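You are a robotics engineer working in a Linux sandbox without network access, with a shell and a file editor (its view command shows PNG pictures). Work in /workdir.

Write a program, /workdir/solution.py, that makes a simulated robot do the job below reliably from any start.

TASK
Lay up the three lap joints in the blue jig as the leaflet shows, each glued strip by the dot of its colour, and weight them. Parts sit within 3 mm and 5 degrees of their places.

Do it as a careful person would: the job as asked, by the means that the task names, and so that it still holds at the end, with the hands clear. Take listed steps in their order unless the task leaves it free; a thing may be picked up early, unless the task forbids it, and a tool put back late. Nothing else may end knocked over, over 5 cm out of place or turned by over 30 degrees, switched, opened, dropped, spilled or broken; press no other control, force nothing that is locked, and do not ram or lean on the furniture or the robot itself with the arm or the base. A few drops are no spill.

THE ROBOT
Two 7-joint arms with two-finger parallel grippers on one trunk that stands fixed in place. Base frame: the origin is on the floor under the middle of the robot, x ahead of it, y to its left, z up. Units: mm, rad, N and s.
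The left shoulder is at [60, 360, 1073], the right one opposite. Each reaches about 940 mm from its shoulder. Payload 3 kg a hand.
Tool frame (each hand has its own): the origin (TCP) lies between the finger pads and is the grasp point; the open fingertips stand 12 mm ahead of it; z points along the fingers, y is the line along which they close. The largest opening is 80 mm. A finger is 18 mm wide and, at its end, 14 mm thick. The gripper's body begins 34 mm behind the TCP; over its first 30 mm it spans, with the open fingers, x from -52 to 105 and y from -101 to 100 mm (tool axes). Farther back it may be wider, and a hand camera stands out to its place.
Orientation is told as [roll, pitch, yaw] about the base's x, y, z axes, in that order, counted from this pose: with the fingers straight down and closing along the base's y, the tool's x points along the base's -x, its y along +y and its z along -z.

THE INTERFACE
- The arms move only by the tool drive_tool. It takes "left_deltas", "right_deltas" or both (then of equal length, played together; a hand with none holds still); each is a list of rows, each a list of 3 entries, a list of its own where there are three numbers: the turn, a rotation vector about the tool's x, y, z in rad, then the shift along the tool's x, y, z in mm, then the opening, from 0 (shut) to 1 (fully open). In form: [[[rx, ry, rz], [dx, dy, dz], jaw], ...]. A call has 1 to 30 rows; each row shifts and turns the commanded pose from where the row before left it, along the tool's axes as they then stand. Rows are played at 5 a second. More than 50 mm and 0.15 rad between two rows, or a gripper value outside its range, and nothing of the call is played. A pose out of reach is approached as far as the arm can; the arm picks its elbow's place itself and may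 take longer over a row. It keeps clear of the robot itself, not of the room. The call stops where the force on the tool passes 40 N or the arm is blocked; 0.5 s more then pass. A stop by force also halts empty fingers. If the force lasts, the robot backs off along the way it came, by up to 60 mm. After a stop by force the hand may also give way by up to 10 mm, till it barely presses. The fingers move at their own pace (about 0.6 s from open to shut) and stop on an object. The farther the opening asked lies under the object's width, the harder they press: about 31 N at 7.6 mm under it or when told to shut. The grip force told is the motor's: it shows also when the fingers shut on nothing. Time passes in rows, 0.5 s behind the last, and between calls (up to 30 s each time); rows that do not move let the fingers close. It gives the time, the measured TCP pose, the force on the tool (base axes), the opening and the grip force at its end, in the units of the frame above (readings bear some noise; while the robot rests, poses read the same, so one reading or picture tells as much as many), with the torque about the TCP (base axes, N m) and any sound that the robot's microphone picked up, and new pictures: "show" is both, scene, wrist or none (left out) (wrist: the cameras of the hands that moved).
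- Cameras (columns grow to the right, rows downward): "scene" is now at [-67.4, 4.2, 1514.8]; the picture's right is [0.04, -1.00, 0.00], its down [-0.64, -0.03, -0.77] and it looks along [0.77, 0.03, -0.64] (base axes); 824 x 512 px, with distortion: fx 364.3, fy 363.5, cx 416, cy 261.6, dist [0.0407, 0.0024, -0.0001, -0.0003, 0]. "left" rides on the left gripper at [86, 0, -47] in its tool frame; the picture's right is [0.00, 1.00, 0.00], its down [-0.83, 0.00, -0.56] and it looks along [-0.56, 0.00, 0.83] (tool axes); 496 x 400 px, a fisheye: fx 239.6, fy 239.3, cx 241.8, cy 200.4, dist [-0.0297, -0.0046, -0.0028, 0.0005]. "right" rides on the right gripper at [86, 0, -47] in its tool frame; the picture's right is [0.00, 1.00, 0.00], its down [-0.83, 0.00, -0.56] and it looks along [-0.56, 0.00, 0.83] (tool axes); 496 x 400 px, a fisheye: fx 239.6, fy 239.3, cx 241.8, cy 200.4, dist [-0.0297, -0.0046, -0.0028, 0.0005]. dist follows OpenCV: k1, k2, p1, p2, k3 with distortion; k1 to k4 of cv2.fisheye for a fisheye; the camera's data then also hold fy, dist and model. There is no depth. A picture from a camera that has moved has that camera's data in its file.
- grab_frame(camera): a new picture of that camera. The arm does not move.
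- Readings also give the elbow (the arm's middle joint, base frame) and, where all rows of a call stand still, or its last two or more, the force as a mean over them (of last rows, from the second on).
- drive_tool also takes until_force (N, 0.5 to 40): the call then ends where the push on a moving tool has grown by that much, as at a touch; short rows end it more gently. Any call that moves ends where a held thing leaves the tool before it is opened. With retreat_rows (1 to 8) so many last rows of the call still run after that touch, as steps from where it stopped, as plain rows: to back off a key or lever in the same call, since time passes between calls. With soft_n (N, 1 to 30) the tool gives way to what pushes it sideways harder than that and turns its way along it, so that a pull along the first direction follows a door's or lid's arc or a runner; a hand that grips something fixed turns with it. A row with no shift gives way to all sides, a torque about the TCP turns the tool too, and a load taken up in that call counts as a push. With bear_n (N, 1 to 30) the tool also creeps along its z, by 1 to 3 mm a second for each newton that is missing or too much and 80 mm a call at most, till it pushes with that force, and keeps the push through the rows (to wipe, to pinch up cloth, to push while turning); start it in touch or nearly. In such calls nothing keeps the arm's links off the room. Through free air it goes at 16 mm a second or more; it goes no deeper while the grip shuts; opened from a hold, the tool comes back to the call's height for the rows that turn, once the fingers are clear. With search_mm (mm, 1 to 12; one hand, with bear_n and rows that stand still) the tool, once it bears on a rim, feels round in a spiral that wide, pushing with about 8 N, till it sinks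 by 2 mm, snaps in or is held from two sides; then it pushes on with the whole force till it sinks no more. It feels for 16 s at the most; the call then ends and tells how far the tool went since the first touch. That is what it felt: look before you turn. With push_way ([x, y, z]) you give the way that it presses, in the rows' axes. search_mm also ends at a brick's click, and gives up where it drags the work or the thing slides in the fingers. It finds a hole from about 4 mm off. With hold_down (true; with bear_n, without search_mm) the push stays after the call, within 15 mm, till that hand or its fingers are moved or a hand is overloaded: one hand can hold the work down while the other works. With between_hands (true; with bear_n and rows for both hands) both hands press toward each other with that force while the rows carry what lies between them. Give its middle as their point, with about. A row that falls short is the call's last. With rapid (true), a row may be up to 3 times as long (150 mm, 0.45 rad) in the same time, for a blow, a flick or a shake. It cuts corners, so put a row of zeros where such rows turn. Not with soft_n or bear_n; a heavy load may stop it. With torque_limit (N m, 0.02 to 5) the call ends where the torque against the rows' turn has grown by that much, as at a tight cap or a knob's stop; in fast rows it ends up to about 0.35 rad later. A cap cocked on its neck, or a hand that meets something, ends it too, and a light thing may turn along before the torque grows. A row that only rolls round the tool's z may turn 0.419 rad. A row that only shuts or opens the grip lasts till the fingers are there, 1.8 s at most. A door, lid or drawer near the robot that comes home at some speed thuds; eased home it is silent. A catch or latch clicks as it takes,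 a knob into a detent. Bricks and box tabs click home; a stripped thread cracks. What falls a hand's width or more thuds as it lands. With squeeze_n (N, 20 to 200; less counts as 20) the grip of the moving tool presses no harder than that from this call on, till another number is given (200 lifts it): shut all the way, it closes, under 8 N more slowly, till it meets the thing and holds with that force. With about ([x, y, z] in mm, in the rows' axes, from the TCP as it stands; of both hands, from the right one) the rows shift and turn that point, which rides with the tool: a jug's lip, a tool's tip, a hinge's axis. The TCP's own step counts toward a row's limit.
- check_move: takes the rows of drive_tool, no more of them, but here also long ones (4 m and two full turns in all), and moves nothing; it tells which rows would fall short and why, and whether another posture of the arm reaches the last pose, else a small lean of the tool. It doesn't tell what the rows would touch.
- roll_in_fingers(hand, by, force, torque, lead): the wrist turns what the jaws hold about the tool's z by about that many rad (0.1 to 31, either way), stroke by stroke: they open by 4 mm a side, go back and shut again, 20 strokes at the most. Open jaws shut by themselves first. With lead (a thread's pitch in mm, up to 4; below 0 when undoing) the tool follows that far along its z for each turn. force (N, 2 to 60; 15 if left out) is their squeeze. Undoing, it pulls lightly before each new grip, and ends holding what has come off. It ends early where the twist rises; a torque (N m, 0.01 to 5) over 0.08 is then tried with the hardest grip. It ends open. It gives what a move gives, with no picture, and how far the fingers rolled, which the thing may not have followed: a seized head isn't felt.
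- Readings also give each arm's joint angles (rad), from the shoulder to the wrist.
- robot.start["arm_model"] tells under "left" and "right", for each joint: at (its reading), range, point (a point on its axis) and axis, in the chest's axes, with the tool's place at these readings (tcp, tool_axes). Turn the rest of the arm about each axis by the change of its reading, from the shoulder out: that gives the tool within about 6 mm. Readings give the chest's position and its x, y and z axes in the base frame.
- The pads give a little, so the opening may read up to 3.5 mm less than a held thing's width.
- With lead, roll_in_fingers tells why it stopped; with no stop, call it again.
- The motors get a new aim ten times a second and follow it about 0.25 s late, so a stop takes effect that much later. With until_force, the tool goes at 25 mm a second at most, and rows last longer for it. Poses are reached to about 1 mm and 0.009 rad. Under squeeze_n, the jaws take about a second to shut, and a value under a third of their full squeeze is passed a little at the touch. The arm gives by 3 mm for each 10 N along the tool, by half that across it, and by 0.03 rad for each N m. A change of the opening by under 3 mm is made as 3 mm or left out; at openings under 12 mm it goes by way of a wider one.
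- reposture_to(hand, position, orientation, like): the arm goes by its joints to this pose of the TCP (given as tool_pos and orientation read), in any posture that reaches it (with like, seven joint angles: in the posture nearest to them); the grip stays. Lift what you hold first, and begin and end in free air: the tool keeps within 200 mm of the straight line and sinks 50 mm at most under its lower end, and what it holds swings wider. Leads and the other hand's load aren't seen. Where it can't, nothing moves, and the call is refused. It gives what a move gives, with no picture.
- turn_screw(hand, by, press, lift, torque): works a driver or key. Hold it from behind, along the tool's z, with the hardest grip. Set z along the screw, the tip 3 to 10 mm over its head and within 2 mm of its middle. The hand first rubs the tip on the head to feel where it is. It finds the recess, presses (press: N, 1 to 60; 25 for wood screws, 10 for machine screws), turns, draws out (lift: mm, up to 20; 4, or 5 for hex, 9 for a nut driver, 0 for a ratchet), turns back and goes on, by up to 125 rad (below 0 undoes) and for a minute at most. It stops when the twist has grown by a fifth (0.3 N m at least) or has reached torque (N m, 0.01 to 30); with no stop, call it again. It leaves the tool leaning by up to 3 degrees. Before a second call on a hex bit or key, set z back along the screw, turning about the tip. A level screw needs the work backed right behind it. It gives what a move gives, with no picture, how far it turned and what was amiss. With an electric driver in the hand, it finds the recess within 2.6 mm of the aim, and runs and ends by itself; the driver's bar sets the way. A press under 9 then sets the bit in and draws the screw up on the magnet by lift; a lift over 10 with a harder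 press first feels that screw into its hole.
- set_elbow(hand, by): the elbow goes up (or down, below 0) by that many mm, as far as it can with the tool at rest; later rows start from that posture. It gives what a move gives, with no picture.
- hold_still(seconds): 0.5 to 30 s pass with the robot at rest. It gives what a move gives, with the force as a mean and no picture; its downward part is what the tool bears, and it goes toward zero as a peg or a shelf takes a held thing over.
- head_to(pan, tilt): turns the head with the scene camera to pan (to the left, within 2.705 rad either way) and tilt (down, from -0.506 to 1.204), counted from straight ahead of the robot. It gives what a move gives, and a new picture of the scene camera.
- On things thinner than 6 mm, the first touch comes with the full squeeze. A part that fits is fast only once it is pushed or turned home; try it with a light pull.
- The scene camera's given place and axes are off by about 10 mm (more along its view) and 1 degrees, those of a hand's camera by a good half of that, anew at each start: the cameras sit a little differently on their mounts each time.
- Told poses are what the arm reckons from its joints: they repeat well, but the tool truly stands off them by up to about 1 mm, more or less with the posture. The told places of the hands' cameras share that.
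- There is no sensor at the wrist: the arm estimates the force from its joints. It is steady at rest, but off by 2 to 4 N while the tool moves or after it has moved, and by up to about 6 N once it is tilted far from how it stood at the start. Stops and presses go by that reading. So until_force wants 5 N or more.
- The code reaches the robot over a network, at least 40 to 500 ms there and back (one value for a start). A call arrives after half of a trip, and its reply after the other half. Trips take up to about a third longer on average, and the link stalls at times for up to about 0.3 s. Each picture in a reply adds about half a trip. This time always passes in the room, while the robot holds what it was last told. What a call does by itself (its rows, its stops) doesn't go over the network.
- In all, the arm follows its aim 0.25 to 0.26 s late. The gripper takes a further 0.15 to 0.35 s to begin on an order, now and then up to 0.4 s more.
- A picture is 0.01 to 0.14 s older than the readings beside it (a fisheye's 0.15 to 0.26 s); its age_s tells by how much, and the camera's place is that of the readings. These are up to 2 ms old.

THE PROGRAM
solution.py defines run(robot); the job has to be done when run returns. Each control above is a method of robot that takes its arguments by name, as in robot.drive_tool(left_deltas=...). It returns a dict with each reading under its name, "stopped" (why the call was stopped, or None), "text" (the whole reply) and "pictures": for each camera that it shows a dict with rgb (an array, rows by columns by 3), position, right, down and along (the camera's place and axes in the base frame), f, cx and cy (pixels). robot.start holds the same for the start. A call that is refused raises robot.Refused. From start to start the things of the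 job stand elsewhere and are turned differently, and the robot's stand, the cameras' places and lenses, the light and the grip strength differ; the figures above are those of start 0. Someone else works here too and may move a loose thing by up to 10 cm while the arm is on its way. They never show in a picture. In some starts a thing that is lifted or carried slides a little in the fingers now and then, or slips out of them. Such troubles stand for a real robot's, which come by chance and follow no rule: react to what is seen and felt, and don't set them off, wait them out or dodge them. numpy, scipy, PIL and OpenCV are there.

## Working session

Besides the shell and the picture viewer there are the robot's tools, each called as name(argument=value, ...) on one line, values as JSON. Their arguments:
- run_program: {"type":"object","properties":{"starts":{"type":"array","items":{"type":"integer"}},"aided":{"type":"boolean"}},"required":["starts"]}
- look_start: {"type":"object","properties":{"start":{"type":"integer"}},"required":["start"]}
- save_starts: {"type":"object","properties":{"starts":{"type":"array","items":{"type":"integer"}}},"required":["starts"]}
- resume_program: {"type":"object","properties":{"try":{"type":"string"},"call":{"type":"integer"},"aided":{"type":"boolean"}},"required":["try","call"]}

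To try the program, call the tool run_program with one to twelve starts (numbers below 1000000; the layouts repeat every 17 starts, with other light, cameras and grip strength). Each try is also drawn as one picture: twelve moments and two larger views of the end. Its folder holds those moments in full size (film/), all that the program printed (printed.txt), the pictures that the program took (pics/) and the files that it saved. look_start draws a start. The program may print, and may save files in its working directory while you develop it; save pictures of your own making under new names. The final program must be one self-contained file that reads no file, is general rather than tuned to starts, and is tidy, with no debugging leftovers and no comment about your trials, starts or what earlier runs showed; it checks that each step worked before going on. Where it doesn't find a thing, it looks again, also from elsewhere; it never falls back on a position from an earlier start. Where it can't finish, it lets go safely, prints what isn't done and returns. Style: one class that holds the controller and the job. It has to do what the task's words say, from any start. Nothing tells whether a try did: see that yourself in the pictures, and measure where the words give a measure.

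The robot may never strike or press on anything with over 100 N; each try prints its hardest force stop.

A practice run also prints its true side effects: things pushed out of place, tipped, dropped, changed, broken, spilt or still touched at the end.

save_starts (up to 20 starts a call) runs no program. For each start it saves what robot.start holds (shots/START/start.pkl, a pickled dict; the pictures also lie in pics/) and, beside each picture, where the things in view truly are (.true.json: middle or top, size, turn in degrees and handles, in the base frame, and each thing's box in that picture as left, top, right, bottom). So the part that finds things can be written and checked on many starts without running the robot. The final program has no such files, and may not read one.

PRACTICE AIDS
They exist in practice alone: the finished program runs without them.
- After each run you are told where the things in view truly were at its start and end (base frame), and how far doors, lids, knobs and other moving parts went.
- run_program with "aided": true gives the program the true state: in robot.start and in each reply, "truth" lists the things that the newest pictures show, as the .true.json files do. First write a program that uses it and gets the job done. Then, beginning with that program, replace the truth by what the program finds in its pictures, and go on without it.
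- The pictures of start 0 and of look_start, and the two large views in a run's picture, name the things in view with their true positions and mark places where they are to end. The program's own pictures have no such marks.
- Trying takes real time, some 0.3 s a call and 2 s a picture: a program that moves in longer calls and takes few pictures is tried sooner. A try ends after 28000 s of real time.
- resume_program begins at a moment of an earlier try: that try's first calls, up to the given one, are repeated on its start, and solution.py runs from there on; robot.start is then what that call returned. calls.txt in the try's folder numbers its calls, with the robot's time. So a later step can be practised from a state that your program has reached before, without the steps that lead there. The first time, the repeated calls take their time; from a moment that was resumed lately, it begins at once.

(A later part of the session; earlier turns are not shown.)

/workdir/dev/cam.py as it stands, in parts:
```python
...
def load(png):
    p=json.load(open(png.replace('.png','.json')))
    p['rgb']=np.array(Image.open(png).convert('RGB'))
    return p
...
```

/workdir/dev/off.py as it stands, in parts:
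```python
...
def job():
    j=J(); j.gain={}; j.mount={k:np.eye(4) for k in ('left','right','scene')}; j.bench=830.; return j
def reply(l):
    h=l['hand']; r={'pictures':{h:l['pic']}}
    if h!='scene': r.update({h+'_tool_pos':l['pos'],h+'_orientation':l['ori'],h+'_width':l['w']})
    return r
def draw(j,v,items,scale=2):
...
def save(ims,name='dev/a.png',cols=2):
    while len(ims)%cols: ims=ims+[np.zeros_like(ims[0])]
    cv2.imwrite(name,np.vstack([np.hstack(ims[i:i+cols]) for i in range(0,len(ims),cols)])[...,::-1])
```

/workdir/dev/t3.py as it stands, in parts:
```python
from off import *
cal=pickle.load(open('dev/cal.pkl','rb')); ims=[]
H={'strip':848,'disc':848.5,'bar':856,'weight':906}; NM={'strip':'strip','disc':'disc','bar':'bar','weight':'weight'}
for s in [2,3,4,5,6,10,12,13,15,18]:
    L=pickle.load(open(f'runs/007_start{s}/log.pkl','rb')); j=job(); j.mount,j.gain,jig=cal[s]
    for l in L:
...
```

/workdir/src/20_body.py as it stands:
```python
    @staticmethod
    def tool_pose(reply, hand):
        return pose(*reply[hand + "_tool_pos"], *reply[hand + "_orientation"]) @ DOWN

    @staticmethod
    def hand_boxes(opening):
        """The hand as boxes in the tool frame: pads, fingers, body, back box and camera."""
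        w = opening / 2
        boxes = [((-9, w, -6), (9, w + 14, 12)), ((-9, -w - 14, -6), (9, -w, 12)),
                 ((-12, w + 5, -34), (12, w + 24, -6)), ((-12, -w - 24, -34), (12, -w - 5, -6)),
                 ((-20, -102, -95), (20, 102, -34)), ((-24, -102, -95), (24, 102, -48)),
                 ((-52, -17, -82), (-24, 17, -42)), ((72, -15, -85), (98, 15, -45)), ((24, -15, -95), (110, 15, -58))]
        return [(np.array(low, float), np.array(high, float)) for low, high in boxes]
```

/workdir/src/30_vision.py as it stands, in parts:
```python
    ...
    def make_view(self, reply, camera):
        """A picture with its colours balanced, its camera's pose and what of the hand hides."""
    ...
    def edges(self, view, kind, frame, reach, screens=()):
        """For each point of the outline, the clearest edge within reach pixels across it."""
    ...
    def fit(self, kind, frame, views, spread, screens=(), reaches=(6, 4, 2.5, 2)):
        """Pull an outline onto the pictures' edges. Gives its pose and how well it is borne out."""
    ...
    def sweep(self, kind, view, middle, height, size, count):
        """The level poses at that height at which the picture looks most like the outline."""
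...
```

View /workdir/dev/a.png

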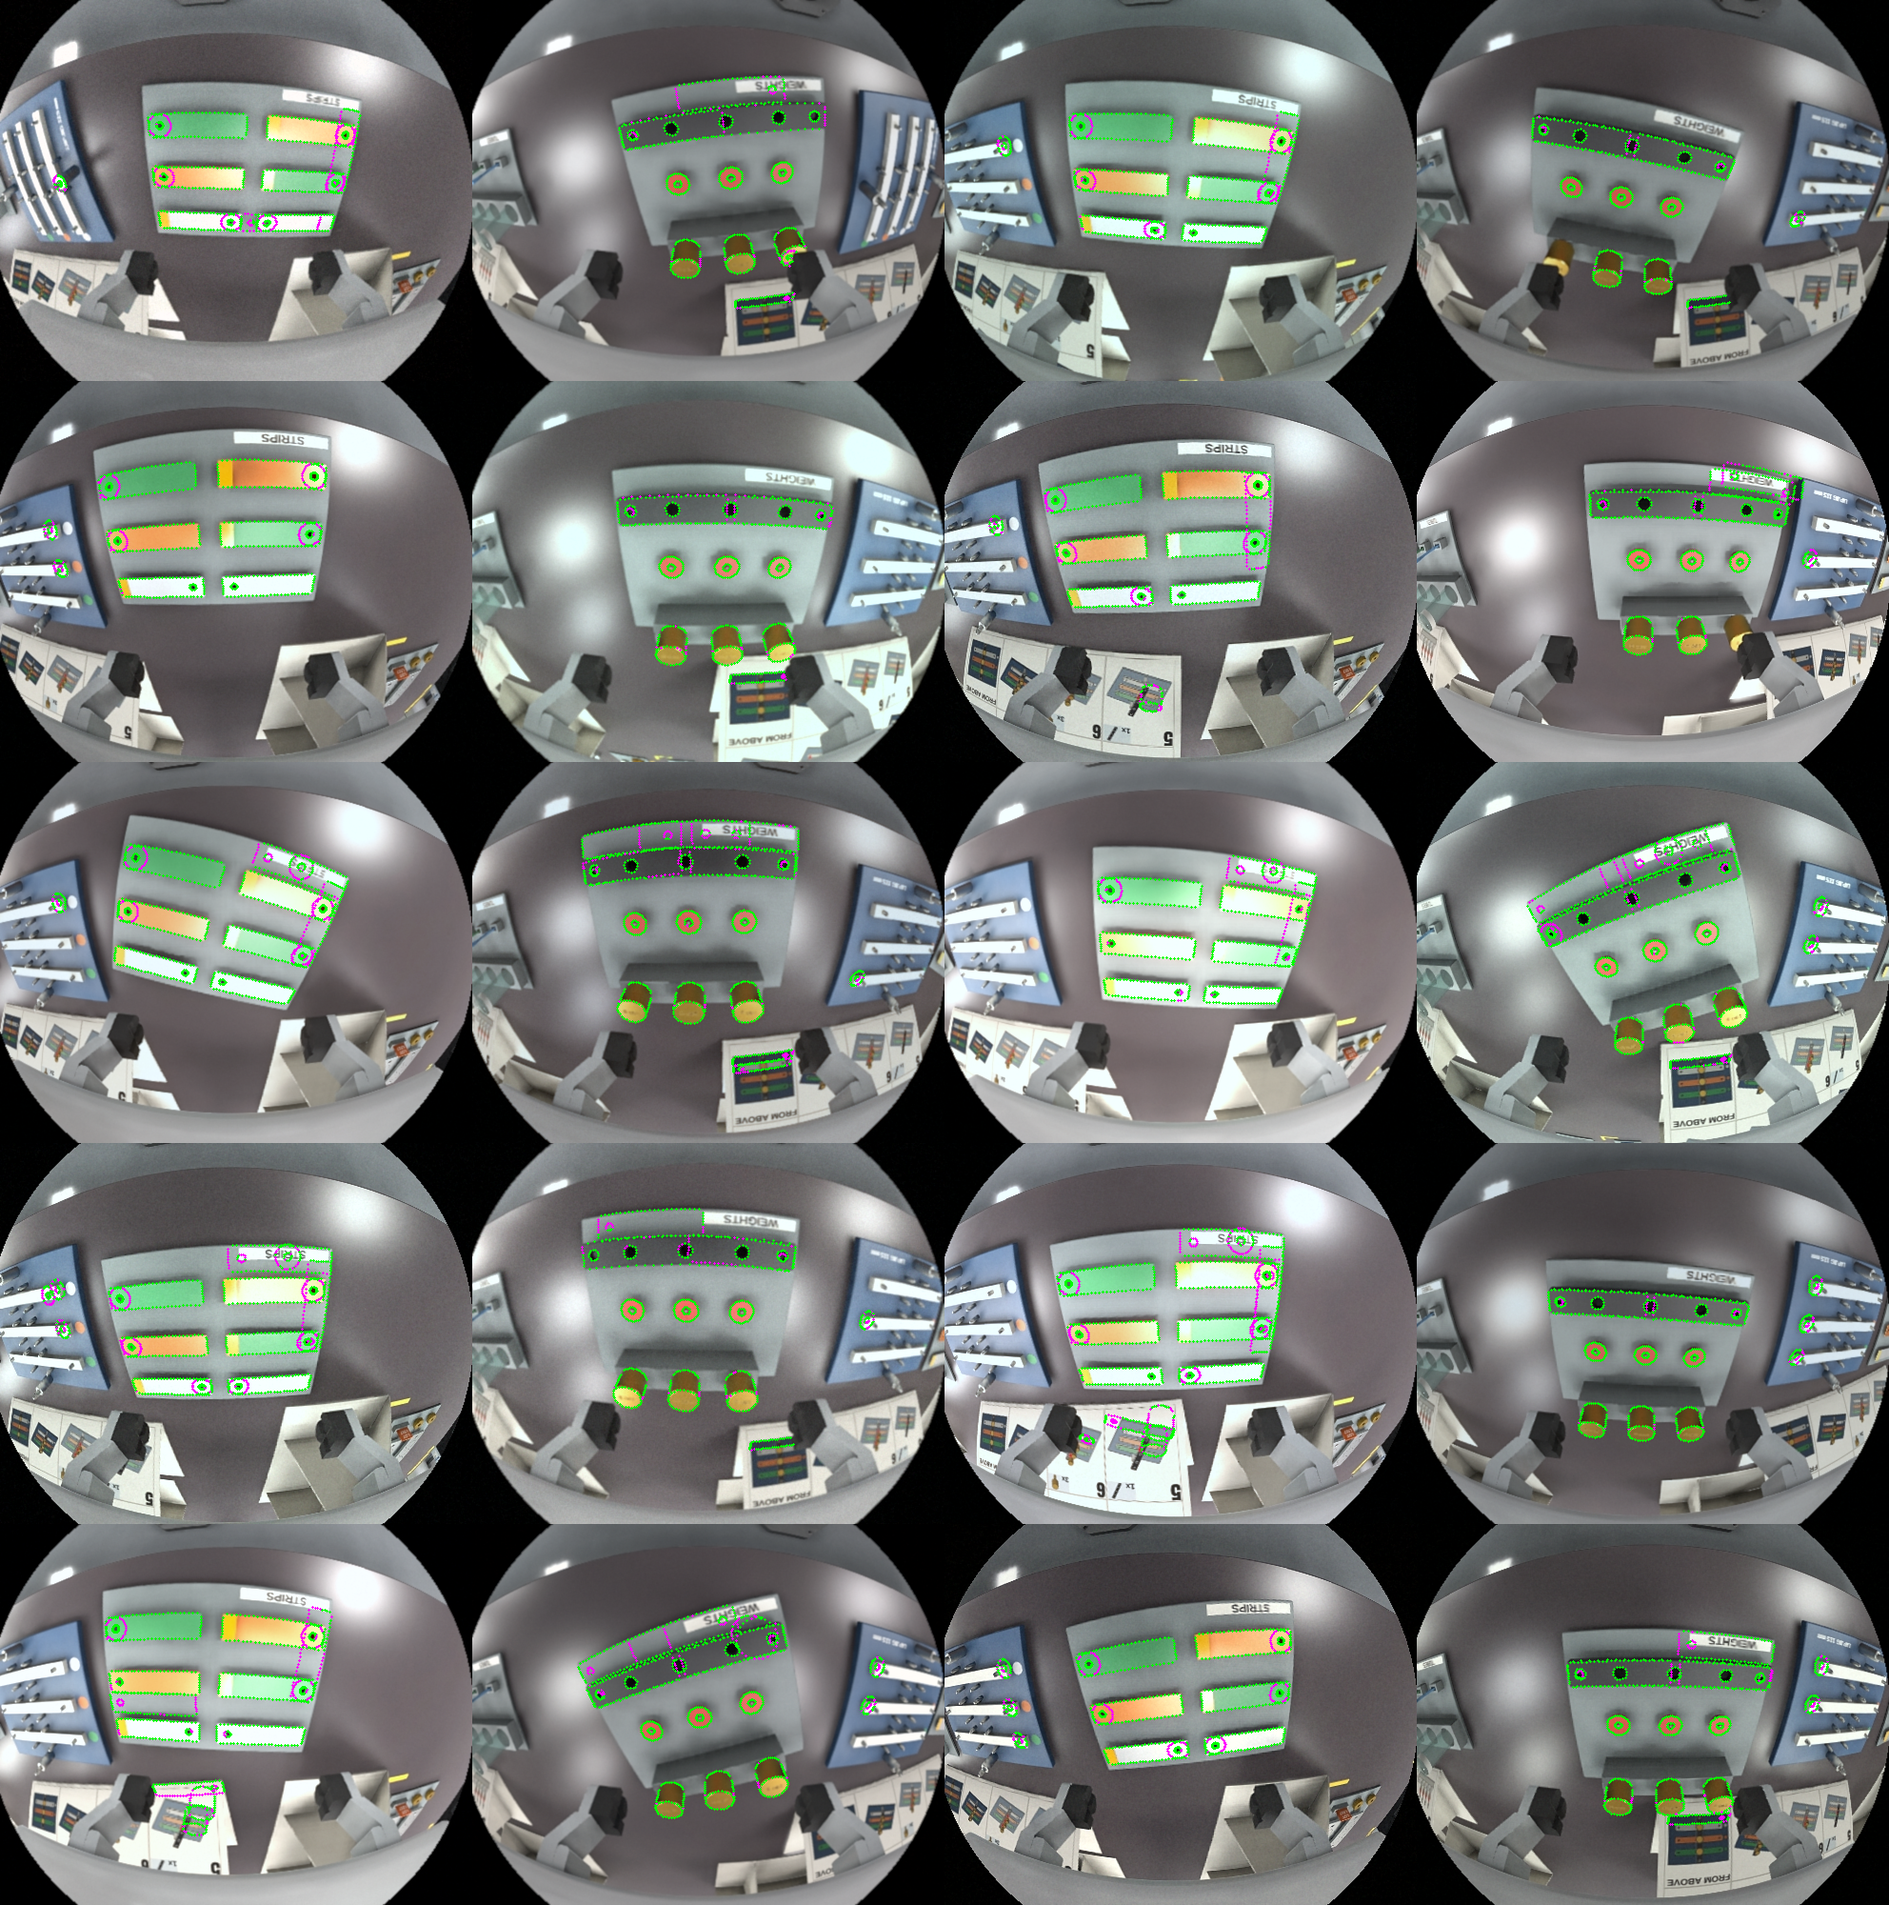

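```bash
cd /workdir && cat > dev/t4.py <<'E'
from off import *
cal=pickle.load(open('dev/cal.pkl','rb')); ims=[]
for s,k,kind,h in [(2,1,'strip',848),(5,1,'strip',848),(2,6,'bar',856),(4,6,'bar',856)]:
    L=pickle.load(open(f'runs/007_start{s}/log.pkl','rb')); j=job(); j.mount,j.gain,jig=cal[s]
    l=L[k]; v=j.make_view(reply(l),l['hand']); items=[]
    for c in j.sweep(kind,v,np.array(l['pos'][:2])+[20,0],h,480,6 if kind=='strip' else 1):
        f=j.fit(kind,c,[v],np.array([4,4,1.5,.005,.005,.08]),reaches=(4,2.5,2)); items.append((kind,f.pose))
        e=j.edges(v,kind,f.pose,2); print(s,[e.offset[e.run==r].round(1) for r in (2,3)])
    ims.append(draw(j,v,items,4)[280:1000,520:1560])
save(ims)
E
python dev/t4.py
```

```text
2 [array([0. , 0.2, 0.4, 0.5, 0.4, 0.2, 0.2, 0.1]), array([-0.1, -0.3, -0.7, -0.6, -0.3, -0.4, -0.3, -0.4])]
2 [array([2. , 2. , 2. , 2. , 2. , 1.9, 1.7, 1.5]), array([ 0. , -0.1, -0.1,  0.1,  0. , -0.1, -0.2, -0. ])]
2 [array([-0. , -0.1, -0.2,  0. ,  0.1,  0.2,  0.4,  0.5]), array([-0.1, -0.1, -0.1, -0.1, -0.2, -0.1, -0. , -0.1])]
2 [array([-0.1,  0. ,  0.2,  0.1, -0.1, -0. ,  0.1,  0.2]), array([-0.1, -0.2, -0.3, -0.1,  0.2,  0.2,  0. ,  0.2])]
2 [array([ 2.1,  2.2,  2.1,  2. ,  2.1, -2.2,  2.2,  2.2]), array([-0.2,  0. ,  0.1, -0. , -0.2, -0.2, -0.1,  0.1])]
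2 [array([-0. , -0.2, -0.1, -0. ,  0.1, -0.1,  0.3,  0.3]), array([-0. , -0. ,  0. ,  0.4,  0. ,  0. ,  0. , -0.2])]
5 [array([-0.3, -0.4, -0.2, -0.1,  0. ,  0.2,  0.3,  0.3]), array([-0. ,  0.1, -0. , -0.2,  0.1,  0.2, -0. , -0.1])]
5 [array([0.3, 0.1, 0.2, 0.5, 0.7, 0.6, 0.2, 0.3]), array([-0.7, -0.8, -0.7, -0.9, -1. , -1. , -0.8, -0.8])]
5 [array([-0. ,  0.2,  0. ,  0.4,  0.1,  0.1,  0.3,  0.1]), array([-0.2, -0. ,  0.1,  0.1, -0.1, -0.2, -0.1,  0. ])]
5 [array([0.2, 0.2, 0.2, 0.3, 0.5, 0.5, 1.5, 1.6]), array([ 0.1, -0.3, -0.2, -0. ,  0.2,  0.1, -0.1, -0.1])]
5 [array([ 0.2, -0. ,  0.2,  0.2,  0.2, -0.1,  0.3,  0.1]), array([ 0.1, -0.1, -0.3, -0.3, -0.1, -0. ,  0.1,  0.1])]
5 [array([ 0.2, -2.2, -2.2, -2.2, -2.2,  2.2, -2.2,  2. ]), array([-0.1, -0.4, -0.2,  0.3,  0.5,  0.2,  0.1, -0.1])]
2 [array([-0.9, -1.1, -0.9, -1. , -0.9, -0.9, -0.8, -0.9]), array([ 0.1,  0.1,  0. , -0.1, -0. , -0. ,  0.1,  0.1])]
4 [array([-0.9, -0.8, -0.6,  0.1, -0. , -0.2, -0. , -0.7]), array([ 0.2, -0.1,  0.1,  0.1, -0.1, -0.5, -0.3, -0.1])]
```

View /workdir/dev/a.png

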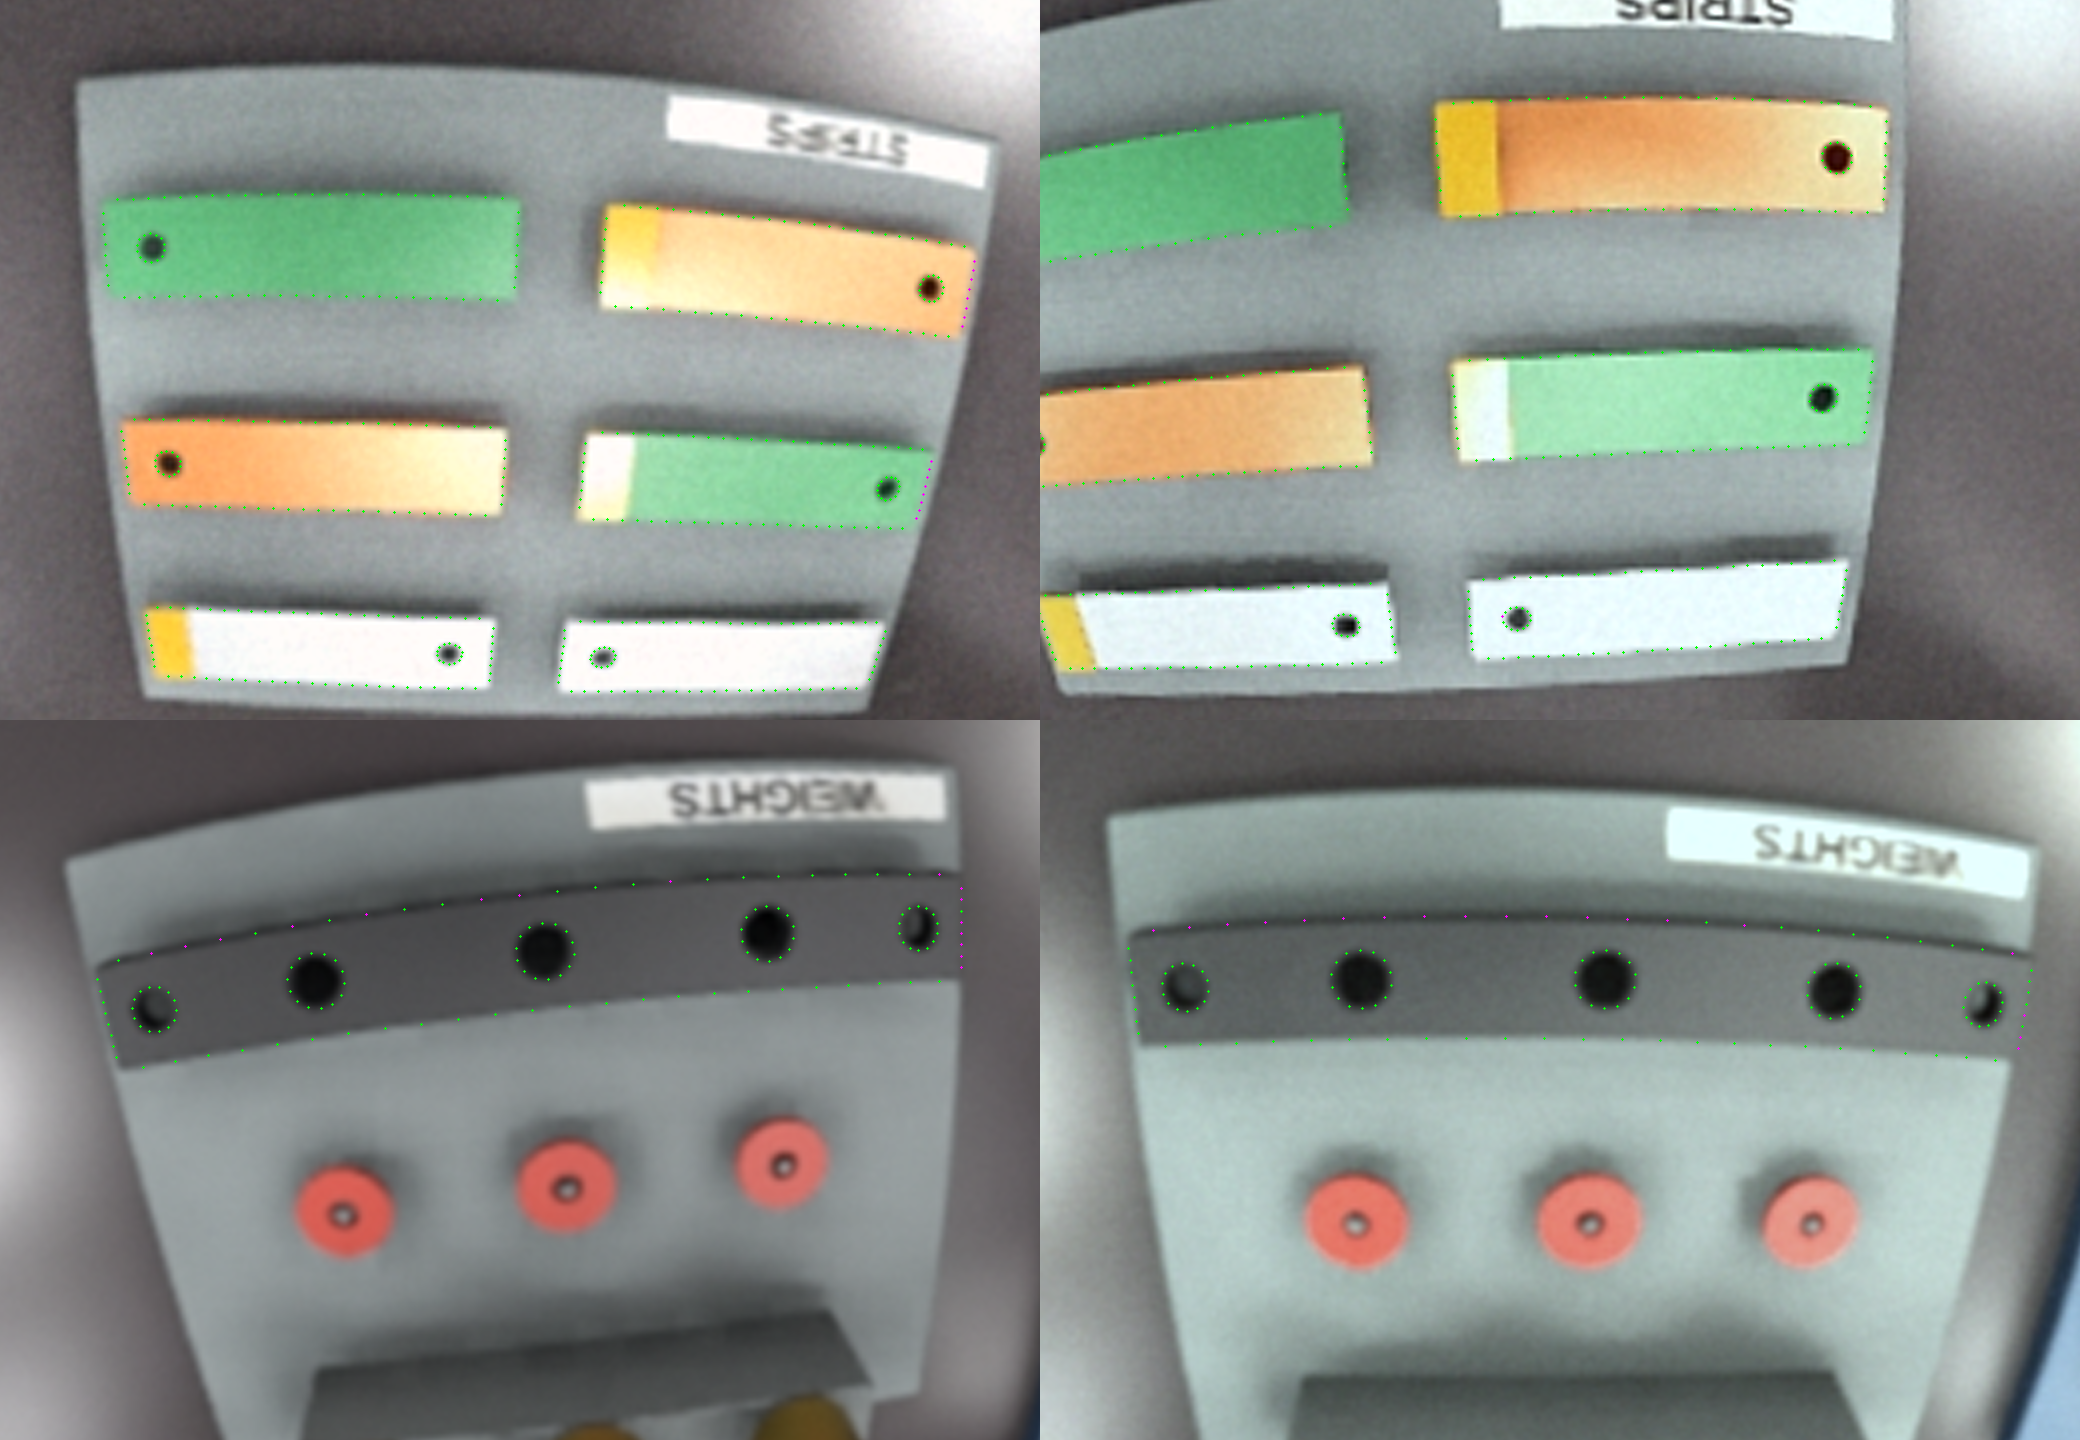

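```bash
cd /workdir && python - <<'E'
import pickle
s=pickle.load(open('shots/3/start.pkl','rb'))
for k,v in s.items():
    if k not in('pictures','text','arm_model'): print(k,v)
print(s['arm_model']['left'])
print({k:v for k,v in s['pictures']['left'].items() if k!='rgb'})
E
cat runs/006_start7/calls.txt | head -30; grep -n -i "stop" runs/006_start7/printed.txt | head
```

```text
stopped None
time_s 0.0
left_tool_pos [404.4, 68.2, 1107.0]
left_orientation [0.0, 0.0, 0.0]
left_ft_force [0.0, 0.0, 0.0]
left_wrist_torque [0.0, 0.0, 0.0]
left_width 79.9
left_grasp_force 0.1
left_joint angles [0.569, -0.318, 0.124, 2.316, 0.042, 1.143, 0.668]
left_elbow [37.2, 362.9, 1399.1]
right_tool_pos [510.3, -296.2, 1165.0]
right_orientation [0.002, 0.0, -0.003]
right_ft_force [0.0, 0.0, 0.0]
right_wrist_torque [0.0, 0.0, 0.0]
right_width 79.9
right_grasp_force 0.0
right_joint angles [0.052, -0.333, 0.077, 2.182, 0.028, 1.292, 0.12]
right_elbow [34.1, -355.0, 1399.0]
chest position [0.0, 0.0, 1073.1]
chest axes [[1.0, 0.0, 0.0], [0.0, 1.0, 0.0], [0.0, 0.0, 1.0]]
head pan, tilt [-0.051, 0.539]
{'at': [0.56863, -0.31852, 0.12322, 2.31588, 0.04189, 1.14302, 0.66794], 'range': [[-2.86234, 2.86234], [-1.72788, 1.72788], [-2.86234, 2.86234], [0.10472, 3.03687], [-2.86234, 2.86234], [-0.57596, 3.12414], [-3.64774, 2.07694]], 'point': [[60.0, 360.0, 0.0], [60.0, 360.0, 0.0], [-23.4, 413.3, 300.1], [36.7, 362.9, 325.7], [335.6, 122.6, 241.1], [335.6, 122.6, 241.1], [404.7, 68.1, 134.1]], 'axis': [[0.0, 0.0, -1.0], [0.5384, 0.8427, 0.0], [0.2638, -0.1686, -0.9497], [0.6327, 0.7735, 0.0385], [-0.7141, 0.5634, 0.4156], [0.6196, 0.785, 0.0004], [0.0004, -0.0008, 1.0]], 'slides': [False, False, False, False, False, False, False], 'tcp': [404.6, 68.2, 34.1], 'tool_axes': [[-1.0, 0.0003, 0.0004], [0.0003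, 1.0, 0.0008], [-0.0004, 0.0008, -1.0]]}
{'position': array([ 318.7,   67.6, 1154.7]), 'right': array([7.e-04, 1.e+00, 9.e-04]), 'down': array([ 0.8269, -0.0011,  0.5625]), 'along': array([ 5.625e-01,  4.000e-04, -8.269e-01]), 'f': 239.6, 'cx': 241.8, 'cy': 200.4, 'fy': 239.3, 'dist': array([-0.0297, -0.0046, -0.0028,  0.0005]), 'model': 'fisheye', 'age_s': 0.213}
1 2.3 s drive_tool
2 5.7 s drive_tool
3 7.8 s drive_tool
4 9.1 s hold_still
5 9.4 s grab_frame
6 11.3 s drive_tool
7 12.6 s hold_still
8 13.0 s grab_frame
9 14.6 s drive_tool
10 15.9 s hold_still
11 16.3 s grab_frame
12 16.8 s grab_frame
13 47.8 s hold_still
14 49.1 s hold_still
15 49.5 s grab_frame
16 50.0 s grab_frame
17 51.6 s drive_tool
18 53.2 s drive_tool
19 54.5 s drive_tool
20 54.8 s grab_frame
21 57.0 s drive_tool
22 59.0 s drive_tool
23 60.3 s hold_still
24 60.7 s grab_frame
25 62.5 s drive_tool
26 63.8 s hold_still
27 64.2 s grab_frame
28 66.5 s drive_tool
29 67.8 s hold_still
30 68.2 s grab_frame
69:STOP stopped in row 12 (left hand): the force on the tool changed by as much as was asked; the commanded pose now lies on the row's line, as far along as the tool got
92:stopped in row 12 (left hand): the force on the tool changed by as much as was asked; the commanded pose now lies on the row's line, as far along as the tool got
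```

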